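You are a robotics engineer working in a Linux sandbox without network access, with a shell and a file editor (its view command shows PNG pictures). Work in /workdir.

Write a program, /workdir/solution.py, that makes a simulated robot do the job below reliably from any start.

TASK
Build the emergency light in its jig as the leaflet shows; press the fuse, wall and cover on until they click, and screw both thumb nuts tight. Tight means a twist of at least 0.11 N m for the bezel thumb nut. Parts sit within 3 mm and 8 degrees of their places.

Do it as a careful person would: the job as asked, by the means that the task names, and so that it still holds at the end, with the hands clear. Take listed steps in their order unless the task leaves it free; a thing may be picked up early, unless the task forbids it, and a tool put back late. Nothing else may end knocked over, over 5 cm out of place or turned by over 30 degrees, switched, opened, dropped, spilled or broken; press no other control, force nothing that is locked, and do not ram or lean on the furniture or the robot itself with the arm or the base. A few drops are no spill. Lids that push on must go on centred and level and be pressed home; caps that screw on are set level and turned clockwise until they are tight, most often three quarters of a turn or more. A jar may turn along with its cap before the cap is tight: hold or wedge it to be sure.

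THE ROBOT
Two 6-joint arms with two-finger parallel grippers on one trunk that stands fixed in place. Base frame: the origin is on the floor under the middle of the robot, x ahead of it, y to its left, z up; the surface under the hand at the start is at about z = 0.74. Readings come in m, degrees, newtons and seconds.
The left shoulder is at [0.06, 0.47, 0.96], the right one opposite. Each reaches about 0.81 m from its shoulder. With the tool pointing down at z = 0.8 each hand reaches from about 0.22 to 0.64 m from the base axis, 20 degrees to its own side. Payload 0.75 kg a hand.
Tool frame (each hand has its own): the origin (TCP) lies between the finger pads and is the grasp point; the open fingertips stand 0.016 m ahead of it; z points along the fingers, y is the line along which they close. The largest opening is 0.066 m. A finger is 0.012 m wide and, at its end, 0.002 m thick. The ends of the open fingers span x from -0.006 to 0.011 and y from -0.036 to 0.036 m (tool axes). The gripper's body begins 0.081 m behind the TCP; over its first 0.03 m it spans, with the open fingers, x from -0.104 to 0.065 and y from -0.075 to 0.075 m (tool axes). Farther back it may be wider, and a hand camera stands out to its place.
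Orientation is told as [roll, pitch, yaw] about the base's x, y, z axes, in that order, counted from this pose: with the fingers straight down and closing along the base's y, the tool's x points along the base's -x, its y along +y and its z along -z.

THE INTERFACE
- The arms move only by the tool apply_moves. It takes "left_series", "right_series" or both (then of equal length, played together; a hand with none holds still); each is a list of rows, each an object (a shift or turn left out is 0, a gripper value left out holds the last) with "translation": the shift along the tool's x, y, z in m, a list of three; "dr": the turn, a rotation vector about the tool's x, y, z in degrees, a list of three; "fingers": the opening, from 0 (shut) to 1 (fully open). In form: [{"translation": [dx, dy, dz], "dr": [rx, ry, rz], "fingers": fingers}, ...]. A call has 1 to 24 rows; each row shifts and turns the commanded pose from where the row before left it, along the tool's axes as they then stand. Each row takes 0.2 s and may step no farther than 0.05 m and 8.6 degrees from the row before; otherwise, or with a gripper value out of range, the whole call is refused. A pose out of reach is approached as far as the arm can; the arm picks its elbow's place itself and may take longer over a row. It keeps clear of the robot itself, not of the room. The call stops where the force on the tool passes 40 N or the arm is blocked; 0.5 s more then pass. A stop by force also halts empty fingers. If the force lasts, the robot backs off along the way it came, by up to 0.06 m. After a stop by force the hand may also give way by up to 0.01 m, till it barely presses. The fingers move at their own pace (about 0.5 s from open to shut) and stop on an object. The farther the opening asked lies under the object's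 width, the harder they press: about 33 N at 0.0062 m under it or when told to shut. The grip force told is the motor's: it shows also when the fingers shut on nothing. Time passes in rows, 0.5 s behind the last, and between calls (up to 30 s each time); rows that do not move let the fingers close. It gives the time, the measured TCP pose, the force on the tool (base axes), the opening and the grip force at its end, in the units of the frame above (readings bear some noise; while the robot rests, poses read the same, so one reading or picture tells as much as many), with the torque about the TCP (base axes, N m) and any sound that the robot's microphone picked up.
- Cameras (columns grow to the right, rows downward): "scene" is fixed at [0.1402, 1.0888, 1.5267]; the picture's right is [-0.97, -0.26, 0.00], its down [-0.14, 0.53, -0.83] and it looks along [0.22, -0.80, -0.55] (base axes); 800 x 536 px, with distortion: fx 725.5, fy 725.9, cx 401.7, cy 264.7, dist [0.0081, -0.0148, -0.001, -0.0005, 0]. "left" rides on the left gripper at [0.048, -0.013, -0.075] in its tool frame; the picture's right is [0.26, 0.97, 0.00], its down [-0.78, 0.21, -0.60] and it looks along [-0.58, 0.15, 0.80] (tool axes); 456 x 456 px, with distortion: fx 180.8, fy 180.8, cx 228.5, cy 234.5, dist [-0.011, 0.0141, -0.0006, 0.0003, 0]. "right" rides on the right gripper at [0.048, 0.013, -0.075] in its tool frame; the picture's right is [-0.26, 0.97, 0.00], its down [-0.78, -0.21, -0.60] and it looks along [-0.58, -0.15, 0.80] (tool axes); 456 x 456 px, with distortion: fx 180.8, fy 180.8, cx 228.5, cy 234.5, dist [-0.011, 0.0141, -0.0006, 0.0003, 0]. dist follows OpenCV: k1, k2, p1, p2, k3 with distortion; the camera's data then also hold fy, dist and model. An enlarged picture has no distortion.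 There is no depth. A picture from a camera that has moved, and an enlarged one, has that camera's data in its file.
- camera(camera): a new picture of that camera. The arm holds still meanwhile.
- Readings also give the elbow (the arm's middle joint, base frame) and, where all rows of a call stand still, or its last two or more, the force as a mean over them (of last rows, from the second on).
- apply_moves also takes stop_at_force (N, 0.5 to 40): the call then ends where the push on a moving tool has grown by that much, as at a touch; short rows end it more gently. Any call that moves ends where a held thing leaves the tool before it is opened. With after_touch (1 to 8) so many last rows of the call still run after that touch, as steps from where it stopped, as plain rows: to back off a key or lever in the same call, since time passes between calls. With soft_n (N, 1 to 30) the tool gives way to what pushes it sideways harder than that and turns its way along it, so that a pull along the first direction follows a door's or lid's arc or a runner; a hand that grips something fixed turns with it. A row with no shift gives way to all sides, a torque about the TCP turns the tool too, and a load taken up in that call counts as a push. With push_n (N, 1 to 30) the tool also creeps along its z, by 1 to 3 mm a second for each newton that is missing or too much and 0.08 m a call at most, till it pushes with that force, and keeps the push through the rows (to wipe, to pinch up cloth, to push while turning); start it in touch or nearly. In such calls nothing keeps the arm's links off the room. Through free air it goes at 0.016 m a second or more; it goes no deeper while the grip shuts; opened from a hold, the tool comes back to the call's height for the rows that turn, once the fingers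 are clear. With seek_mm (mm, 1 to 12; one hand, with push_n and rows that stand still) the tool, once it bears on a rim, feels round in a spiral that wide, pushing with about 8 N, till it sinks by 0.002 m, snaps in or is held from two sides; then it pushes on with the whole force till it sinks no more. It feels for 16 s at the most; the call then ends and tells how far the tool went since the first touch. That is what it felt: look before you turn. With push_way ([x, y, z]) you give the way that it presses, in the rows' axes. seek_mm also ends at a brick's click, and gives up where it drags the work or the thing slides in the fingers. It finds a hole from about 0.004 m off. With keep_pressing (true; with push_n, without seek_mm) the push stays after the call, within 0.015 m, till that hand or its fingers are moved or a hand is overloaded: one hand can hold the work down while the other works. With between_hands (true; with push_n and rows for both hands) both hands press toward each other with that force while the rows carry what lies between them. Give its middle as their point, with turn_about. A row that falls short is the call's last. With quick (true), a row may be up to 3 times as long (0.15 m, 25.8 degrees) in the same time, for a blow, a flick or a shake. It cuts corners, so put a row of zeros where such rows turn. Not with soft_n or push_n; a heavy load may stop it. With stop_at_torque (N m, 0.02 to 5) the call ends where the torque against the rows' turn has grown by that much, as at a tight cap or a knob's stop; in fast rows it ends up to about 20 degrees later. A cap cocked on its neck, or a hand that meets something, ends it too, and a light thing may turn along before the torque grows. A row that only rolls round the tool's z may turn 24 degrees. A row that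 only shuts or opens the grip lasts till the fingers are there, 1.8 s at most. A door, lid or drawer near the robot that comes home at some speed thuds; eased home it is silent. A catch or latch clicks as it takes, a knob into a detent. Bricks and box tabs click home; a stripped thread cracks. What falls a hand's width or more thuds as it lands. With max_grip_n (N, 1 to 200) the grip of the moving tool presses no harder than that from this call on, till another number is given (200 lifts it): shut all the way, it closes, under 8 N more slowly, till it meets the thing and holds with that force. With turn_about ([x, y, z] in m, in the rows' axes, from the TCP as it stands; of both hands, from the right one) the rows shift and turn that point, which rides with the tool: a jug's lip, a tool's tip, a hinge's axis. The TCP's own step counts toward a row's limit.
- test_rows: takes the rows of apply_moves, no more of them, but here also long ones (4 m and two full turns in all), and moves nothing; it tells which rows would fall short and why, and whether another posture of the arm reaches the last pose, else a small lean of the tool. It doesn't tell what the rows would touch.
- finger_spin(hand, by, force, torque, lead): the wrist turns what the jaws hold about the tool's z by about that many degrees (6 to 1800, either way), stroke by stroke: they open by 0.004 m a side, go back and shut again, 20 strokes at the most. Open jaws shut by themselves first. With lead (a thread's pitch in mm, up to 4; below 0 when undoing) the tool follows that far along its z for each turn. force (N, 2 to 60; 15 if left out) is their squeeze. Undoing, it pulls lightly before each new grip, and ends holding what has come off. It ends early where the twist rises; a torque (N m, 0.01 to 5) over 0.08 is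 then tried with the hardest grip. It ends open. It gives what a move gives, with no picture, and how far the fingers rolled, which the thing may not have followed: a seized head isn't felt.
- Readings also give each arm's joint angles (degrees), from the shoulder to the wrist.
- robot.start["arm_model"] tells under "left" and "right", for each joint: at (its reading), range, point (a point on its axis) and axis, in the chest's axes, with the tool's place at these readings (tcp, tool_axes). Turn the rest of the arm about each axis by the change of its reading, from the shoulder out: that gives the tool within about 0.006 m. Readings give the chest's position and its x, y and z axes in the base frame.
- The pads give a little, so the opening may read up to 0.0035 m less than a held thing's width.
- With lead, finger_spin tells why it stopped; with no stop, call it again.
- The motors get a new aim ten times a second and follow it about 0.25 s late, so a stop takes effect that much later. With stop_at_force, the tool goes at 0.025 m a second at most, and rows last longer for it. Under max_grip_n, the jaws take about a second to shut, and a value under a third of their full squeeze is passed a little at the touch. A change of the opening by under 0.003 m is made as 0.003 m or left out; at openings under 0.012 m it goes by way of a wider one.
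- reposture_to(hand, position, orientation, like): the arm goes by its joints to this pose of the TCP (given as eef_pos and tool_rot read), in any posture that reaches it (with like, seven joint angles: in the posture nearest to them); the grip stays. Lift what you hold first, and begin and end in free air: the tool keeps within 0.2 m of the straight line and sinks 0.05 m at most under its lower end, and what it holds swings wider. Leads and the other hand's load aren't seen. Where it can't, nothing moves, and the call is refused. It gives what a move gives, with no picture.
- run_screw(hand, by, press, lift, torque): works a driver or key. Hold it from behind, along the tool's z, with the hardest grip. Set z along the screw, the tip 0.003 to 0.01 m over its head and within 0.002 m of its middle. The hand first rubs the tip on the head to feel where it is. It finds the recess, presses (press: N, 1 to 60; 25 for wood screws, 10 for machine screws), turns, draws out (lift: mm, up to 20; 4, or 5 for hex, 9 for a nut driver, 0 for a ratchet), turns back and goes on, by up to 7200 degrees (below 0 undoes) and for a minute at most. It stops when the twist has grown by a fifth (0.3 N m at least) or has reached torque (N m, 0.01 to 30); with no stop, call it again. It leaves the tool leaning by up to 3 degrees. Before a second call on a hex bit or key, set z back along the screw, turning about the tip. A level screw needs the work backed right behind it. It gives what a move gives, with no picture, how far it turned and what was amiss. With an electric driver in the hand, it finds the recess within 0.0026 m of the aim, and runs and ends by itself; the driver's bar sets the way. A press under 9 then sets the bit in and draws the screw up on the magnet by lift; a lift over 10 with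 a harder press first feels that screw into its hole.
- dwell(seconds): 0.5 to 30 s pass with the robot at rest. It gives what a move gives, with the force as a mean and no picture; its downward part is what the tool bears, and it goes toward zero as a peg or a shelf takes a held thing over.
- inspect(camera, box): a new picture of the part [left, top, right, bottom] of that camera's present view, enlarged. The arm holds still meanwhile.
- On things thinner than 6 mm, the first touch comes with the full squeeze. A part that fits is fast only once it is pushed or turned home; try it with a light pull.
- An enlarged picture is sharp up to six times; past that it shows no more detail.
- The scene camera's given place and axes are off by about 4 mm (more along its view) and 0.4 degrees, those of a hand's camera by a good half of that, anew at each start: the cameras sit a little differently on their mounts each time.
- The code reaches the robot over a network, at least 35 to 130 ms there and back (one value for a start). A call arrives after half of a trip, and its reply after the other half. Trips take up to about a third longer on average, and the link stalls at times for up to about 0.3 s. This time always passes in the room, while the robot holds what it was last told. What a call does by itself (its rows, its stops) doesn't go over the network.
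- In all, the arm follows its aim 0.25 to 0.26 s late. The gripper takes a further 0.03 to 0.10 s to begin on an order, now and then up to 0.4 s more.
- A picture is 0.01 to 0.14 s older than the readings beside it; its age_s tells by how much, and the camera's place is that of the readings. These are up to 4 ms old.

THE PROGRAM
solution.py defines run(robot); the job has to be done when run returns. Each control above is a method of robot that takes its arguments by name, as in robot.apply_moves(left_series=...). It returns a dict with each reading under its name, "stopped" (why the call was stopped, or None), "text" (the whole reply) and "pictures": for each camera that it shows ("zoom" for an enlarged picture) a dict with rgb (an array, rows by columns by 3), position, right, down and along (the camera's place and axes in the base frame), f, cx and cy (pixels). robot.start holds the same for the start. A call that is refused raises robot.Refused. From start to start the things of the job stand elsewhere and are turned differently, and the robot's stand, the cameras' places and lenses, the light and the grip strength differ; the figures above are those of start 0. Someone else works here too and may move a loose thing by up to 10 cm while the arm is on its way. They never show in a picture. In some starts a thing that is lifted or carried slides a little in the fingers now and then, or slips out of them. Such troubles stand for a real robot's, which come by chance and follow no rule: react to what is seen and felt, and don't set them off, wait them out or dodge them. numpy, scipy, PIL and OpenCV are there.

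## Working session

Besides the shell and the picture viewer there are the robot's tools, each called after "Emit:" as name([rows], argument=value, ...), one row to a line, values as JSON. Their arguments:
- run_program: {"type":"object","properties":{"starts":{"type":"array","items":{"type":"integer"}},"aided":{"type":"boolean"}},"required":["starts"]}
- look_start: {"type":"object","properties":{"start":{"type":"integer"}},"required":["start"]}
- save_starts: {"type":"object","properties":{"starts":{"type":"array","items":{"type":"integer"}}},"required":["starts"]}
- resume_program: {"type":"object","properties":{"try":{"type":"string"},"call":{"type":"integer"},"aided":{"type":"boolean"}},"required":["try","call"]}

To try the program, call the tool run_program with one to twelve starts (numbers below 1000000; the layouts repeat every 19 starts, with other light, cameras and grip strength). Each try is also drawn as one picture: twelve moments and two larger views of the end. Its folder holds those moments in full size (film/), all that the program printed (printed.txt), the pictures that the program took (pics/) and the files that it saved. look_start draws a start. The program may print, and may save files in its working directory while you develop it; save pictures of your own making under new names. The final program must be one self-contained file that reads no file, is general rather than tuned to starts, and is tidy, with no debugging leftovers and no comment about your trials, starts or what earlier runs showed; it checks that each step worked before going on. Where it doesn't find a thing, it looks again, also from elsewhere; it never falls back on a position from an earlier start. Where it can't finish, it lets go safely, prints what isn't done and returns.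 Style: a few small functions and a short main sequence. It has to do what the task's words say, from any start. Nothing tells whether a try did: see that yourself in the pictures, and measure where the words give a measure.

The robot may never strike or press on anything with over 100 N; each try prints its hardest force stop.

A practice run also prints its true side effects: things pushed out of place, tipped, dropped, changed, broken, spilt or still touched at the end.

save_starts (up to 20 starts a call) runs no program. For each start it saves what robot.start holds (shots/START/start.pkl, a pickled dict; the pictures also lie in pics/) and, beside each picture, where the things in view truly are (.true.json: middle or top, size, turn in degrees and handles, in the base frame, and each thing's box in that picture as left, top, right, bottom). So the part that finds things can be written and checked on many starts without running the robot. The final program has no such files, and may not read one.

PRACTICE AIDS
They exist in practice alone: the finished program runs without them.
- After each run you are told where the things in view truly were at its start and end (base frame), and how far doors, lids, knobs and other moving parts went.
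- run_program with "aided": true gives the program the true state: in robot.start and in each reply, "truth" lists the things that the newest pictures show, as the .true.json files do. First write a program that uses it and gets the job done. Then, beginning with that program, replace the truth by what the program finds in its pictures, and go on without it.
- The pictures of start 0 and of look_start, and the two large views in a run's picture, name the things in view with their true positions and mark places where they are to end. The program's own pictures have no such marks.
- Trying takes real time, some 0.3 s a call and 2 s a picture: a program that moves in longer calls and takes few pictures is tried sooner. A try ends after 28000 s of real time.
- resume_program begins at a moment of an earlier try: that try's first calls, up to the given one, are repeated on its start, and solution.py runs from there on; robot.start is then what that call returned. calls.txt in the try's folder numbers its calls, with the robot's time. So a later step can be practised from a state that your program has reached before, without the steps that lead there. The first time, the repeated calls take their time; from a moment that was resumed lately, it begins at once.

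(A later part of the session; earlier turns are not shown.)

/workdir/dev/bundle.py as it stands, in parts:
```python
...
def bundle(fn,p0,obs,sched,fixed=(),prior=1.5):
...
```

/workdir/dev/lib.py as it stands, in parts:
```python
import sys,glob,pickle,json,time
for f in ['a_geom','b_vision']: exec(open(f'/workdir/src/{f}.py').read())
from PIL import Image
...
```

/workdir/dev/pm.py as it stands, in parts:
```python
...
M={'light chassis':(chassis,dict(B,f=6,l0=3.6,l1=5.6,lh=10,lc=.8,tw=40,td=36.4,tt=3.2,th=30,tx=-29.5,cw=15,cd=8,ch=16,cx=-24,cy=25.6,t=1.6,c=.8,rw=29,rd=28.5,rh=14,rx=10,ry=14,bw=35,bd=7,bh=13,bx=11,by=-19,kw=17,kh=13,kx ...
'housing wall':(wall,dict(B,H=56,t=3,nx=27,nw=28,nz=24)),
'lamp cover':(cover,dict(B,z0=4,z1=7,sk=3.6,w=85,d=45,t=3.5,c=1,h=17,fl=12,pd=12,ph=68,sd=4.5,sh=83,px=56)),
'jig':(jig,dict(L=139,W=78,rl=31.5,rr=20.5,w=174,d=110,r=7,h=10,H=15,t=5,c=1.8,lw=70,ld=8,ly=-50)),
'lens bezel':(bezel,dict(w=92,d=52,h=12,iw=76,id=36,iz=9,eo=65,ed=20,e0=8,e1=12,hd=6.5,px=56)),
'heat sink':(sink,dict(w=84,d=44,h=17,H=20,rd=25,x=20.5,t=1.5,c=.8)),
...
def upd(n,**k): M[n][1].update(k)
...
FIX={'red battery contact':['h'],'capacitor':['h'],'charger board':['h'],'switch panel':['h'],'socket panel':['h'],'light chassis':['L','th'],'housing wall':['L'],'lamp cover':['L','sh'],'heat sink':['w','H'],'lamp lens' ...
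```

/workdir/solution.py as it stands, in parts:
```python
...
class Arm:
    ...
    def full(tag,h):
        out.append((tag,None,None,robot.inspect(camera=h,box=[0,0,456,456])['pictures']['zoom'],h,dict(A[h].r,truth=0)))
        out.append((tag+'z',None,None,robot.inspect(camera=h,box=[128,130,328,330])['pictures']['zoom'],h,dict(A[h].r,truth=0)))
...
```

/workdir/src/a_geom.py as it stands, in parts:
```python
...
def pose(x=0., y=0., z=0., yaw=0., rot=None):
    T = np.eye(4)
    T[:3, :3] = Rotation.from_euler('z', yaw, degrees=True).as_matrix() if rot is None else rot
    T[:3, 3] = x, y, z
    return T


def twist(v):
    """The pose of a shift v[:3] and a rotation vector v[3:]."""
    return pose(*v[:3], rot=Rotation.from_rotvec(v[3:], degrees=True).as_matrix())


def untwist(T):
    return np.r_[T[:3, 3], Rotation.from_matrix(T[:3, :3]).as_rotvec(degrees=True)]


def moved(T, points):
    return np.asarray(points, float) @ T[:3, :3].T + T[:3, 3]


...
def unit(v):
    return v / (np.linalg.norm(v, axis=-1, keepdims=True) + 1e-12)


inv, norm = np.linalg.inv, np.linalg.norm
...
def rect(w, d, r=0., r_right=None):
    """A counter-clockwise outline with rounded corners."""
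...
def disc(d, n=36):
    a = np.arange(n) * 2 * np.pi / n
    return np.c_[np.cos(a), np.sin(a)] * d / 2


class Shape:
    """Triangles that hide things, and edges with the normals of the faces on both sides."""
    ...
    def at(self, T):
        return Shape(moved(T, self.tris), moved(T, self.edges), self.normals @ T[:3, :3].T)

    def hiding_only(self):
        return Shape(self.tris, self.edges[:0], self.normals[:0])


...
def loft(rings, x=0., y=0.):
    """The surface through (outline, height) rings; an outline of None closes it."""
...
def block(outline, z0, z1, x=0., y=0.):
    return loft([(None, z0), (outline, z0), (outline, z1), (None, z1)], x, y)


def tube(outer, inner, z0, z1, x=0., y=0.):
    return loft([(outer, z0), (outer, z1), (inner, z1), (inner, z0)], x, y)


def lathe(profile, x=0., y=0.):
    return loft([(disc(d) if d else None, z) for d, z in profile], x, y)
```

View /tmp/a.png

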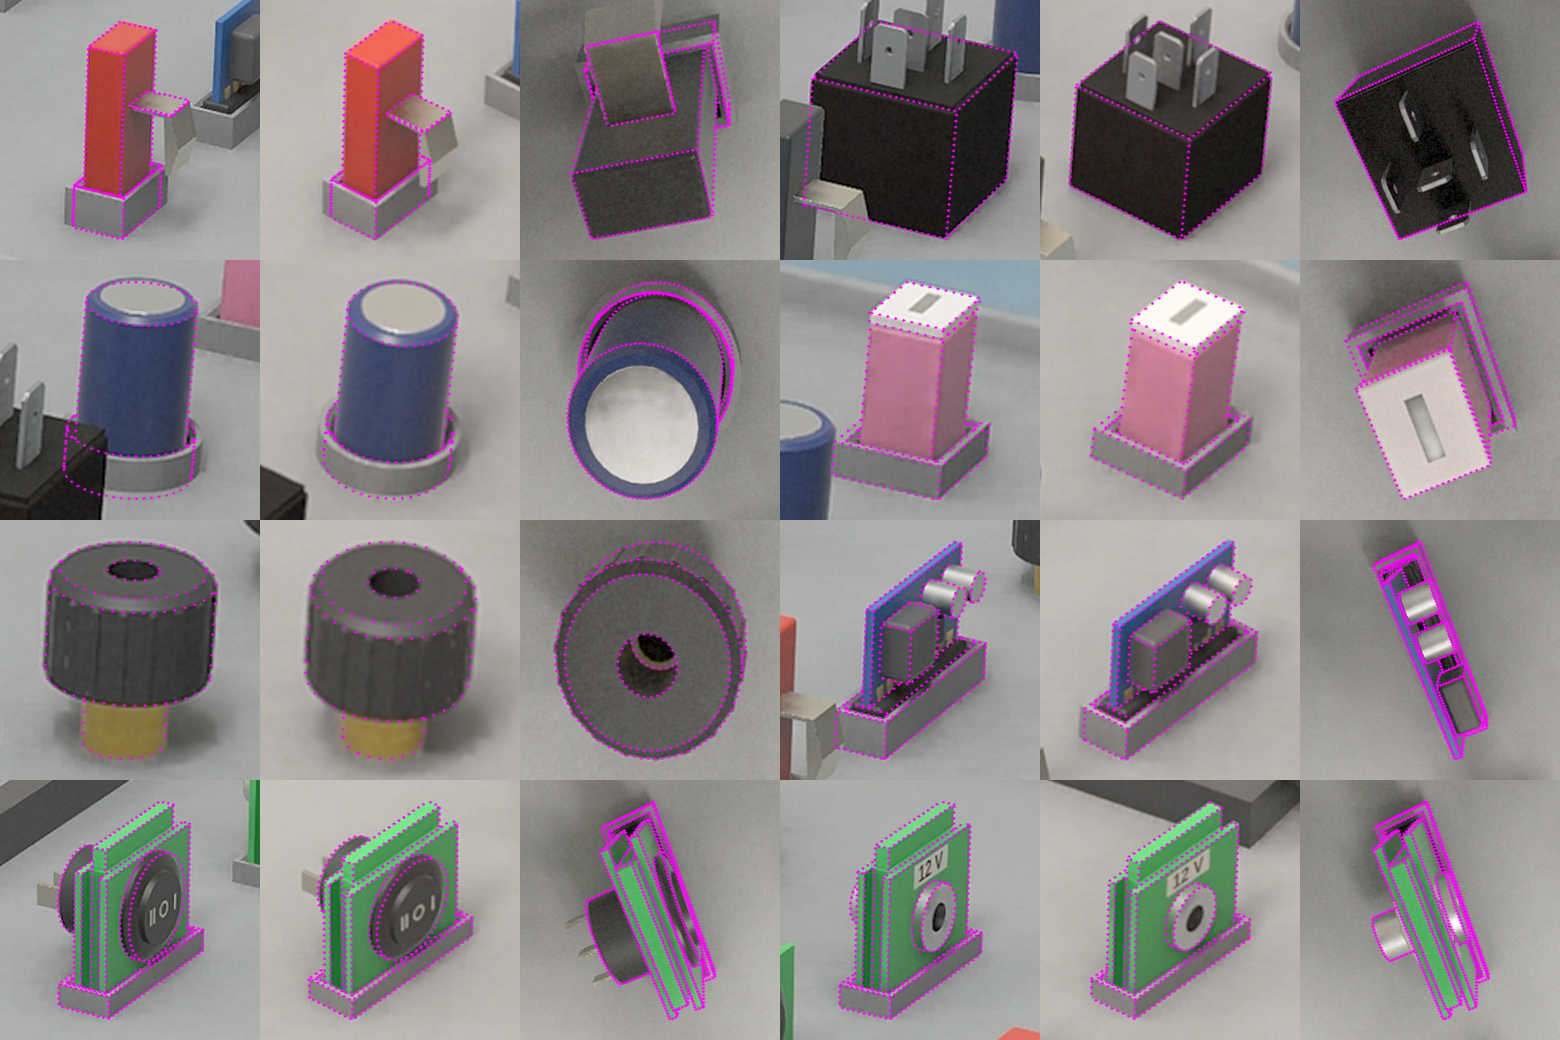

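```bash
cd /workdir/dev; cat >> pm.py <<'E'
def nest(p,rnd=False):
    o=(lambda g:disc(p['nw']+g)) if rnd else (lambda g:rect(p['nw']+g,p['nd']+g))
    return tube(o(2*p['nt']),o(0),0,p['nh'])
for n in('red battery contact','capacitor','fuse','charger board','switch panel','socket panel'): M[n][1].pop('nc');upd(n,nt=1.2);FIX[n]=FIX.get(n,[])+['nt']
upd('red battery contact',nw=16.4,nd=10.4,nh=8,tw=8)
upd('capacitor',nw=18.4,nh=5,c=.8,t=12.6);upd('fuse',nw=15.4,nd=13.4,h=24,z=22.5);upd('nut',h=20)
upd('charger board',nw=36.4,nd=7.4,nh=7,d=5,z=8,py=0.3,pw=34,ix=-8.5,k1=4,k2=11.5,kz=21,i0=12.3,i1=22.3,id=5.7)
for n in('switch panel','socket panel'): upd(n,nw=36.4,nd=9.8,g=3.2,H=29,D=7.4)
def capacitor(p): return lathe([(0,0),(p['d'],0),(p['d'],p['h']-p['c']),(p['d']-2*p['c'],p['h']),(p['t'],p['h']),(p['t'],p['h']+.05),(0,p['h']+.05)])+nest(p,True)
M['capacitor']=(capacitor,M['capacitor'][1])
E
export OMP_NUM_THREADS=1 OPENBLAS_NUM_THREADS=1; python3 refine.py "red battery contact,capacitor,fuse,charger board,switch panel" 260 1 .3,.25,.2,.2,.15,.15,.12,.12;  python3 refine.py "light chassis,housing wall,lamp cover,jig,lens bezel,heat sink,lamp lens,led module,reflector cup2" 390 1,6 .4,.3,.3,.25,.2,.2,.15,.15
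```

```text
red battery contact q [0.74 0.76 0.75 0.72 0.77 0.64 0.68 0.62 0.72 0.68 0.66 0.72] nw=16.49 nd=10.54 nh=8.09 nt=1.20 w=13.61 d=7.75 h=38.00 tw=7.88 tl=8.94 tz=26.02
capacitor q [0.59 0.72 0.79 0.72 0.77 0.67 0.79 0.65 0.74] nw=18.48 nh=4.87 nt=1.20 d=15.97 h=26.00 c=0.79 t=12.05
fuse q [0.74 0.86 0.82 0.7  0.8  0.76 0.73 0.71 0.72] nw=15.43 nd=13.45 nh=4.95 nt=1.20 w=12.73 d=10.44 z=22.18 w1=12.88 d1=10.78 h=23.71
charger board q [0.48 0.74 0.67 0.51 0.71 0.5  0.7  0.59 0.64] nw=36.52 nd=7.13 nh=6.95 nt=1.20 w=34.89 d=6.27 z=7.97 pw=33.88 pt=1.54 h=26.00 py=0.50 iw=10.54 id=5.42 i0=12.22 i1=22.33 ix=-8.36 k1=3.99 k2=11.47 kd=5.57 kl=5.97 kz=20.85
switch panel q [0.6  0.7  0.71 0.59 0.67 0.55 0.6  0.56 0.58] nw=36.17 nd=9.41 nh=4.88 nt=1.20 w=27.32 g=3.08 h=34.00 W=33.62 t=1.66 H=29.11 D=7.44 fd=22.60 fl=5.81 z=17.37 bd=18.02 bl=12.25
light chassis q [0.66 0.73 0.69 0.63 0.7  0.62 0.56] L=138.00 W=77.36 rl=30.35 rr=19.71 f=6.09 l0=4.00 l1=5.33 lh=10.47 lc=1.24 tw=40.46 td=36.12 tt=3.18 th=30.00 tx=-28.22 cw=14.68 cd=8.73 ch=16.19 cx=-22.93 cy=25.51 t=2.05 c=0.99 rw=28.58 rd=28.53 rh=15.18 rx=11.09 ry=14.14 bw=34.76 bd=6.56 bh=14.06 bx=12.11 by=-18.92 kw=16.63 kh=15.17 kx=48.19 ky=14.16 fw=13.58 fd=11.54 fh=15.07 fx=50.20 fy=-14.89 ft=2.04
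housing wall q [0.85 0.91 0.95 0.86 0.9  0.9  0.82] L=138.00 W=77.00 rl=30.03 rr=19.67 H=55.26 t=3.41 nx=28.04 nw=28.06 nz=21.55
lamp cover q [0.6  0.53 0.67 0.57 0.49 0.65 0.51] L=138.00 W=77.03 rl=30.03 rr=19.86 z0=6.08 z1=6.09 sk=4.55 w=85.11 d=45.42 t=2.43 c=-0.01 h=19.58 fl=15.85 pd=11.51 ph=66.60 sd=4.71 sh=83.00 px=56.03
jig q [0.82 0.76 0.78 0.7  0.81 0.76 0.71 0.72 0.77 0.79 0.8 ] L=138.39? W=77.84? rl=30.47 rr=20.16 w=173.71? d=110.43? r=7.53 h=10.30 H=15.68 t=5.49 c=1.45 lw=69.78? ld=8.67 ly=-50.65
lens bezel q [0.8  0.87 0.92 0.87 0.88 0.87 0.7  0.71 0.79] w=91.78 d=51.70 h=12.00 iw=76.09 id=36.08 iz=7.98 eo=65.00 ed=19.82 e0=8.21 e1=11.77 hd=6.14 px=56.18
heat sink q [0.86 0.68 0.82 0.66 0.73 0.77 0.76] w=84.00 d=43.77 h=15.79 H=20.00 rd=24.72 x=20.58 t=1.02 c=1.02
lamp lens q [0.84 0.73 0.96 0.73 0.77 0.81 0.84] w=84.00 d=43.49 h=14.11 z0=5.30 b0=28.03? b1=33.67 x=20.57
led module q [0.69 0.58 0.7  0.65 0.72 0.71 0.74] d=22.76 h=14.52 y=15.60 H=16.00
reflector cup2 q [0.63 0.88 0.83 0.71 0.81 0.73 0.88 0.87] d0=35.19 d1=37.13 z1=13.71 d2=37.10 d3=39.16 h=24.00 i1=35.45 i0=29.69 z2=13.94?
```

View /tmp/a.png

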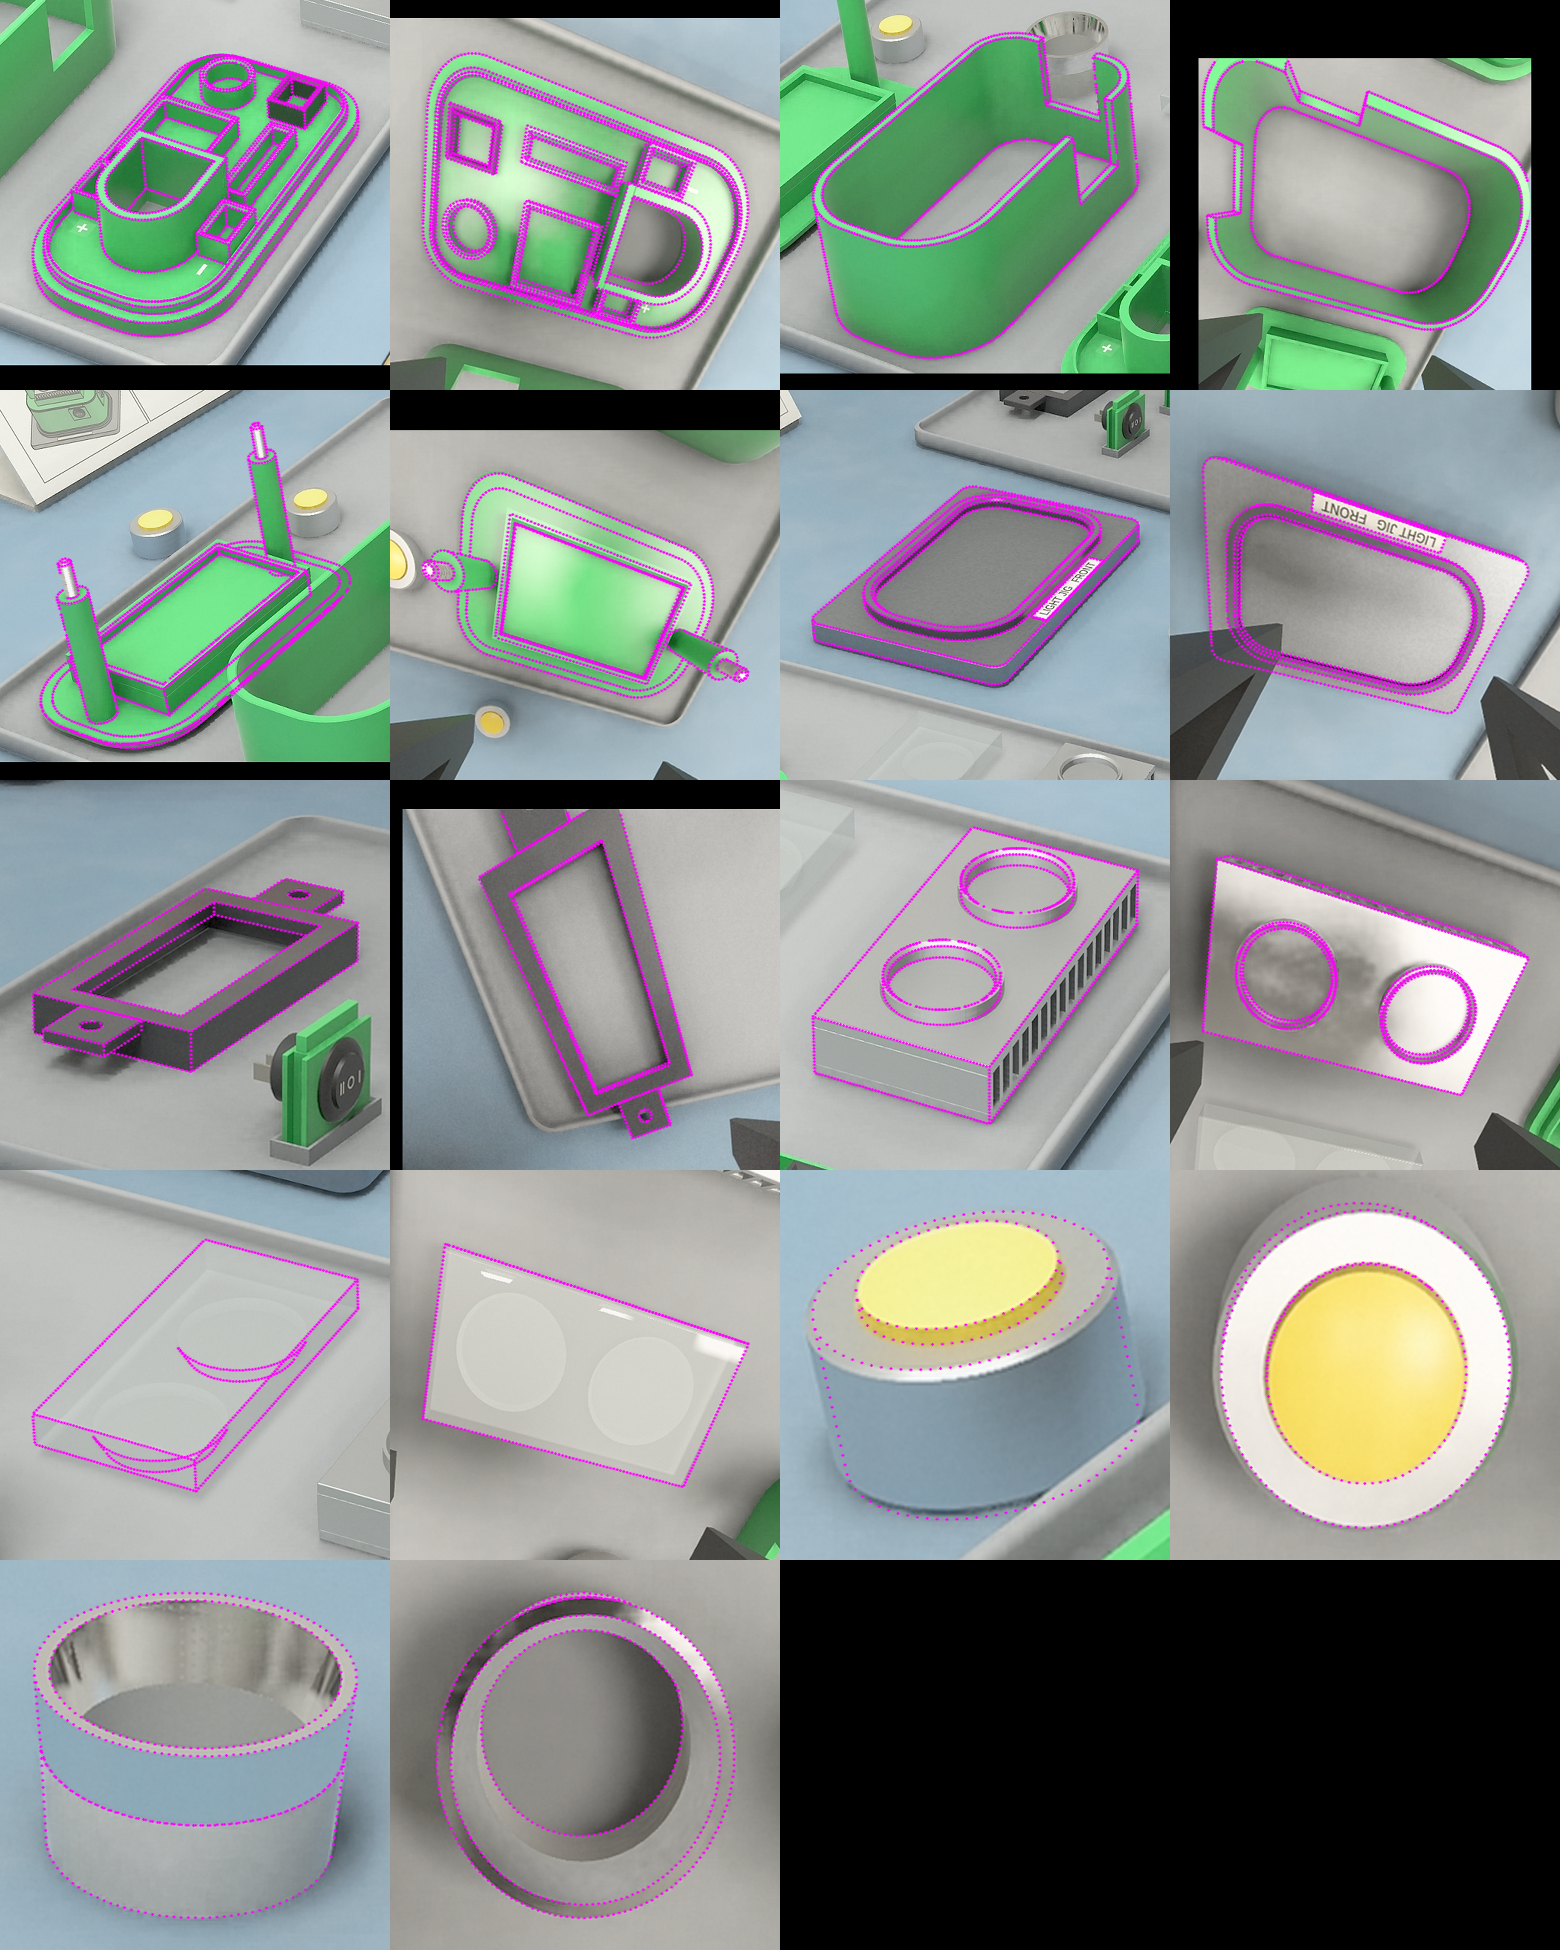

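```bash
cd /workdir
cat > src/c_parts.py <<'E'


# ---------------------------------------------------------------- the parts (origin in the middle of the foot)

FACING_FRONT = twist([0, 0, 0, 90, 0, 0])


def body(grown=0.):
    return rect(138 + 2 * grown, 77 + 2 * grown, 30 + grown, 19.8 + grown)


def pocket(w, d, z0, z1, x=0., y=0., wall=2., lead=1.):
    """A socket with a lead-in; round where d is None."""
    ring = (lambda g: disc(w + 2 * g)) if d is None else (lambda g: rect(w + 2 * g, d + 2 * g))
    return loft([(ring(wall), z0), (ring(wall), z1), (ring(lead), z1), (ring(0), z1 - lead), (ring(0), z0)], x, y)


def nest(w, d, h):
    return tube(disc(w + 2.4), disc(w), 0, h) if d is None else tube(rect(w + 2.4, d + 2.4), rect(w, d), 0, h)


def both_ends(make, x):
    return make(-x) + make(x)


def jig_shape():
    rim = loft([(body(5.8), 12), (body(5.8), 17.3), (body(1.8), 17.3), (body(0.4), 15.9), (body(0.4), 12)])
    return block(rect(174, 110.6, 7.5), 1.7, 12) + rim + block(rect(70, 8.7), 12, 12.1, 0, -50.7)


def chassis_shape():
    lip = loft([(body(-3.9), 6), (body(-3.9), 9.3), (body(-5.1), 10.5), (body(-5.4), 10.5), (body(-5.4), 6)])
    tower = tube(rect(40.4, 36, 17.99, 0), rect(34, 29.6, 14.79, 0), 6, 30, -28.15)
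    return (block(body(), 0, 6) + lip + tower
            + pocket(14.7, 8.7, 6, 16.1, -22.9, 25.5) + pocket(14.7, 8.7, 6, 16.1, -22.9, -25.5)
            + pocket(28.6, 28.6, 6, 15.1, 11.05, 14.05) + pocket(34.7, 6.6, 6, 14, 12.05, -18.95)
            + pocket(16.65, None, 6, 15.1, 48.1, 14.05) + pocket(13.6, 11.6, 6, 15, 50.1, -14.95))


def wall_shape():
    def path(g):
        o, w, d = body(g), 69 + g, 38.5 + g
        notch = np.array([-14.01, -14, 14, 14.01])
        return np.vstack([o[:30], np.c_[28 + notch, [-d] * 4], o[30:], np.c_[[w] * 4, notch]])
    top = np.full(48, 55.5)
    top[[31, 32, 45, 46]] = 21.7
    return loft([(path(0), 0), (path(0), top), (path(-3.4), top), (path(-3.4), 0)])


def cover_shape():
    post = [(11.5, 6), (11.5, 66.6), (4.8, 66.6), (4.8, 82), (2.8, 83), (0, 83)]
    rim = loft([(rect(90, 50.2), 6), (rect(90, 50.2), 19.6), (rect(86.6, 46.6), 19.6), (rect(84.7, 44.7), 18.6),
                (rect(84.7, 44.7), 15.8), (None, 15.8)])
    return block(body(-3.9), 0, 4) + block(body(), 4, 6) + rim + both_ends(lambda x: lathe(post, x), 56)


def contact_shape():
    hook = block(rect(8, 2), 14, 26, 0, -14).hiding_only()
    return block(rect(13.7, 7.8), 0, 38) + block(rect(8, 9), 25.6, 26, 0, -8.5) + hook


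def relay_shape():
    pins = [(-8, 0, 0.8, 6.3), (0, 0, 0.8, 6.3), (8.5, 0, 6.3, 0.8), (0, 8.4, 6.3, 0.8), (0, -8.4, 6.3, 0.8)]
    return sum((block(rect(w, d), 25, 37, x, y).hiding_only() for x, y, w, d in pins), block(rect(27.9, 27.2), 0, 24.8))


def board_shape():
    can = [(5.6, 0.3), (5.6, 6.2), (0, 6.2)]
    return (block(rect(34, 5.9), 0, 8) + block(rect(34, 1.6), 8, 26, 0, 0.5) + block(rect(10.5, 5.5), 12.2, 22.3, -8.4, -3)
            + (lathe(can, 4, 20.9) + lathe(can, 11.5, 20.9)).at(FACING_FRONT))


def panel_shape(z, face, back):
    insert = lathe([(face, 3.7), (face, 5.9), (0, 5.9)], 0, z) + lathe([(0, -12.1), (back, -12.1), (back, -3.7)], 0, z)
    return (block(rect(27.4, 3.1), 0, 34) + block(rect(33.9, 1.6), 0, 29, 0, 2.9) + block(rect(33.9, 1.6), 0, 29, 0, -2.9)
            + insert.at(FACING_FRONT))


def sink_shape():
    return block(rect(84, 44), 0, 16) + both_ends(lambda x: pocket(24.7, None, 16, 20, x, wall=1.05), 20.5)


def lens_shape():
    """Clear: it hides nothing, and its bosses show through."""
    solid = block(rect(84, 43.7), 5, 13.4) + both_ends(lambda x: lathe([(32, 0), (0, 0)], x), 20.5)
    return Shape(solid.tris[:0], solid.edges, solid.normals)


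def bezel_shape():
    def ear(x):
        return block(rect(19, 19.8), 8.2, 11.8, np.sign(x) * 55.5) + lathe([(6.2, 11.81), (0, 11.81)], x)
    return loft([(rect(91.8, 51.8), 0), (rect(91.8, 51.8), 12), (rect(76, 36), 12), (rect(76, 36), 8)]) + both_ends(ear, 56)


SHAPES = {
    'jig': jig_shape(), 'chassis': chassis_shape(), 'wall': wall_shape(), 'cover': cover_shape(),
    'contact': contact_shape(), 'relay': relay_shape(), 'board': board_shape(),
    'fuse': block(rect(12.8, 10.7), 0, 22.3) + block(rect(12.8, 10.7), 22.3, 23.8),
    'capacitor': lathe([(0, 0), (16, 0), (16, 25.2), (14.4, 26), (12.1, 26), (12.1, 26.05), (0, 26.05)]),
    'switch': panel_shape(17.4, 22.7, 18.1), 'socket': panel_shape(15.2, 14.1, 9.3),
    'sink': sink_shape(), 'lens': lens_shape(), 'bezel': bezel_shape(),
    'led': lathe([(0, 0), (24, 0), (24, 14), (23, 14.5), (15.7, 14.5), (15.7, 16), (0, 16)]),
    'cup': lathe([(35.2, 0), (37.1, 13.7), (39.1, 24), (35.5, 24), (30.6, 14), (29.7, 0)]),
    'nut': lathe([(0, 0), (8.9, 0), (8.9, 8.1), (17.8, 8.1), (17.8, 18.9), (15.6, 20), (5.6, 20), (5.6, 8)]),
}
E
cat > src/d_chain.py <<'E'


# ---------------------------------------------------------------- the arms

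DOWN = np.diag([-1., 1., -1.])
WRIST, REACH = 199.7, 598.


def tool(x, y, z, yaw=0., lean=0.):
    """A tool pose; a positive lean tips the fingers away from the hand's camera."""
    return pose(x, y, z, rot=Rotation.from_euler('yz', [-lean, yaw], degrees=True).as_matrix() @ DOWN)


class Chain:
    """An arm's kinematics, from its model."""

    def __init__(self, model, chest):
        used = [k for k, axis in enumerate(model['axis']) if any(axis)]
        self.used, self.at = used, np.array(model['at'])[used]
        self.axes, self.points = unit(np.array(model['axis'])[used]), (np.array(model['point'])[used] + chest) * 1000
        self.limits = np.array(model['range'])[used]
        axes = Rotation.from_matrix(np.transpose(model['tool_axes'])).as_matrix()
        self.tcp = pose(*(np.add(model['tcp'], chest) * 1000), rot=axes)
        self.shoulder = self.points[1]

    def forward(self, q):
        """The tool's pose, and its twist (tool axes) for a degree of each joint."""
        T, axes, points = np.eye(4), [], []
        for R, axis, point in zip(Rotation.from_rotvec(self.axes * (q - self.at)[:, None], degrees=True).as_matrix(),
                                  self.axes, self.points):
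            axes.append(T[:3, :3] @ axis)
            points.append(moved(T, point))
            T = T @ pose(*(point - R @ point), rot=R)
        T = T @ self.tcp
        return T, np.c_[np.radians(np.cross(axes, T[:3, 3] - points)) @ T[:3, :3], axes @ T[:3, :3]].T

    def inverse(self, goal, q):
        for _ in range(30):
            T, J = self.forward(q)
            step = np.linalg.solve(J.T @ J + 1e-4 * np.eye(6), J.T @ untwist(inv(T) @ goal))
            q = q + step * min(1, 20 / (abs(step).max() + 1e-9))
            if abs(step).max() < 1e-3:
                break
        return q

    def stretch(self, T):
        return norm(moved(T, [0, 0, -WRIST]) - self.shoulder)
E
cat > dev/exp1.py <<'E'
import pickle,time
class Arm:
    def __init__(s,robot,h):
        s.robot=robot;s.h=h;s.ch=Chain(robot.start['arm_model'][h],robot.start['chest position']);s.upd(robot.start);s.cmd=s.read.copy();s.qc=s.q.copy();s.log=[]
        c=robot.start['pictures'][h];s.mount=inv(s.read)@pose(*(c['position']*1000),rot=Rotation.from_matrix(np.c_[c['right'],c['down'],c['along']]).as_matrix());s.c=c
    def upd(s,r):
        s.r=r;s.read=pose(*np.multiply(r[s.h+'_eef_pos'],1000),rot=Rotation.from_euler('xyz',r[s.h+'_tool_rot'],degrees=True).as_matrix()@DOWN)
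        s.q=np.array(r[s.h+'_joint angles'])[s.ch.used]
    def play(s,poses,tag='',g=None,**k):
        rows=[]
        for T in poses:
            v=untwist(inv(s.cmd)@T);rows.append({'translation':(v[:3]/1000).tolist(),'dr':v[3:].tolist()});s.cmd=T
        if g is not None: rows[0]['fingers']=g
        for i in range(0,len(rows),24):
            r=s.robot.apply_moves(**{s.h+'_series':rows[i:i+24]},**k);s.upd(r)
            if 'reach' in r['text'] or r['stopped']: print(tag,r['text'][:300])
        s.qc=s.ch.inverse(s.cmd,s.q)
        s.log.append((tag,s.cmd,s.qc,s.read,s.q,s.ch.inverse(s.read,s.q),r[s.h+'_ft_force'],r[s.h+'_moment'],r['clock']))
    def go(s,T,yaw,tag='',**k):
        q0=s.ch.inverse(s.cmd,s.q)
        az=np.degrees(np.arctan2(T[1,3]-s.ch.shoulder[1],T[0,3]-s.ch.shoulder[0]));sg=-1 if s.h=='left' else 1
        q1=s.ch.inverse(T,np.array([sg*az,30,80,0,70,sg*(az-yaw)]))
        n=1
        while True:
            Ts=[s.ch.forward(q0+(q1-q0)*t)[0] for t in np.linspace(0,1,n+1)];Ts[0]=s.cmd;Ts[-1]=T
            v=np.array([untwist(inv(a)@b) for a,b in zip(Ts,Ts[1:])])
            if norm(v[:,:3],axis=1).max()<45 and norm(v[:,3:],axis=1).max()<8.4: break
            n+=1
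        s.play(Ts[1:],tag,**k)
    def shot(s,p,size):
        d=moved(inv(s.read@s.mount),p);u=d[:2]/d[2]*s.c['f']+[s.c['cx'],s.c['cy']];h=min(228,max(38,size/2*s.c['f']/d[2]+20));u=np.clip(u,h,456-h)
        return s.robot.inspect(camera=s.h,box=[int(u[0]-h),int(u[1]-h),int(u[0]+h),int(u[1]+h)])['pictures']['zoom']
def run(robot):
    rng=np.random.default_rng(1)
    A={h:Arm(robot,h) for h in('left','right')};tr={t['name']:t for t in robot.start['truth']}
    W={k:pose(tr[n]['centre'][0]*1e3,tr[n]['centre'][1]*1e3,tr[n]['foot_top_z'][0]*1e3,tr[n]['yaw']) for k,n in[('chassis','light chassis'),('wall','housing wall'),('bezel','lens bezel')]}
    W['jig']=pose(W['chassis'][0,3]+130,W['chassis'][1,3]-325,740,-90)
    out=[];A['right'].go(tool(300,-330,1000),0)
    for h,names in(('left',['chassis','jig','wall','jig']),('right',['jig','bezel','jig'])):
        a=A[h];k=0
        while k<26:
            n=names[k*len(names)//26];p=W[n][:3,3]+[0,0,15]
            yaw=rng.uniform(-170,90)*(1 if h=='left' else -1);lean=rng.uniform(-25,30) if k%3 else 0
            T=tool(0,0,0,yaw,lean);z=rng.uniform(865,930)
            T[:3,3]=p-(T[:3,2]*(z-p[2])/-T[2,2])-T[:3,0]*rng.uniform(15,45);T[2,3]=z
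            if a.ch.stretch(T)>592 or T[0,3]>540: continue
            a.go(T,yaw,'view');a.play([T],'rest');out.append((h,n,W[n],a.shot(p,200 if n=='jig' else 150),a.log[-1],a.log[-3] if k else None));k+=1
            if k in(3,10,20):
                for i in range(14):
                    v=np.r_[rng.normal(0,[3,3,3]),rng.normal(0,.4,3)]*rng.choice([.3,1])
                    a.play([T@twist(v)],'small')
                    if i%3==0: out.append((h,n,W[n],a.shot(p,200 if n=='jig' else 150),a.log[-1],a.log[-2]))
        a.go(tool(300,330 if h=='left' else -330,1000),0)
    pickle.dump((out,robot.start,{h:A[h].log for h in A}),open('data.pkl','wb'))
E
cat src/a_geom.py src/d_chain.py dev/exp1.py > solution.py; sed -i "s/\['a_geom','b_vision'\]/['a_geom','b_vision','c_parts','d_chain']/" dev/lib.py
```

```text
(no output)
```

Emit:
run_program(starts=[4,1], aided=true)

```text
start 4: the program ran to its end; ended at 297 s after 279 calls; force stops 0; side effects: none; picture: runs/006_start4/film.png
truly, at the start (base frame, m): light chassis middle [0.296, 0.3, 0.759], turned -90.0 degrees; heat sink middle [0.286, 0.154, 0.754], turned -90.0 degrees; lamp lens middle [0.543, 0.023, 0.746], turned 157.0 degrees; reflector cup middle [0.44, 0.186, 0.756], turned -90.0 degrees; led module middle [0.666, 0.273, 0.748], turned 88.0 degrees; reflector cup middle [0.378, 0.119, 0.756], turned 46.0 degrees; led module middle [0.619, 0.271, 0.748], turned -87.0 degrees; lens bezel middle [0.493, -0.271, 0.75], turned -89.0 degrees; red battery contact middle [0.337, -0.192, 0.763], turned -89.0 degrees; black battery contact middle [0.269, -0.194, 0.763], turned -89.0 degrees; changeover relay middle [0.276, -0.251, 0.762], turned -89.0 degrees; charger board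 middle [0.34, -0.249, 0.757], turned -89.0 degrees; capacitor middle [0.278, -0.308, 0.757], turned -89.0 degrees; switch panel middle [0.419, -0.21, 0.761], turned -89.0 degrees; socket panel middle [0.418, -0.283, 0.761], turned -89.0 degrees; housing wall middle [0.404, 0.3, 0.772], turned -90.0 degrees
truly, at the end (base frame, m): light chassis middle [0.296, 0.3, 0.759], turned -90.0 degrees; heat sink middle [0.286, 0.154, 0.754], turned -90.0 degrees; lamp lens middle [0.543, 0.023, 0.746], turned 157.0 degrees; reflector cup middle [0.44, 0.186, 0.756], turned -90.0 degrees; led module middle [0.666, 0.273, 0.748], turned 88.0 degrees; reflector cup middle [0.378, 0.119, 0.756], turned 46.0 degrees; led module middle [0.619, 0.271, 0.748], turned -87.0 degrees; lens bezel middle [0.493, -0.271, 0.75], turned -89.0 degrees; red battery contact middle [0.337, -0.192, 0.763], turned -89.0 degrees; black battery contact middle [0.269, -0.194, 0.763], turned -89.0 degrees; changeover relay middle [0.276, -0.251, 0.762], turned -89.0 degrees; charger board middle [0.34, -0.249, 0.757], turned -89.0 degrees; capacitor middle [0.278, -0.308, 0.757], turned -89.0 degrees; switch panel middle [0.419, -0.21, 0.761], turned -89.0 degrees; socket panel middle [0.418, -0.283, 0.761], turned -89.0 degrees; housing wall middle [0.404, 0.3, 0.772], turned -90.0 degrees

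start 1: the simulator could not run this start; take another
```

```bash
cd /workdir; cat runs/006*/printed.txt | cut -c1-300 | head -20
```

```text
(no output)
```

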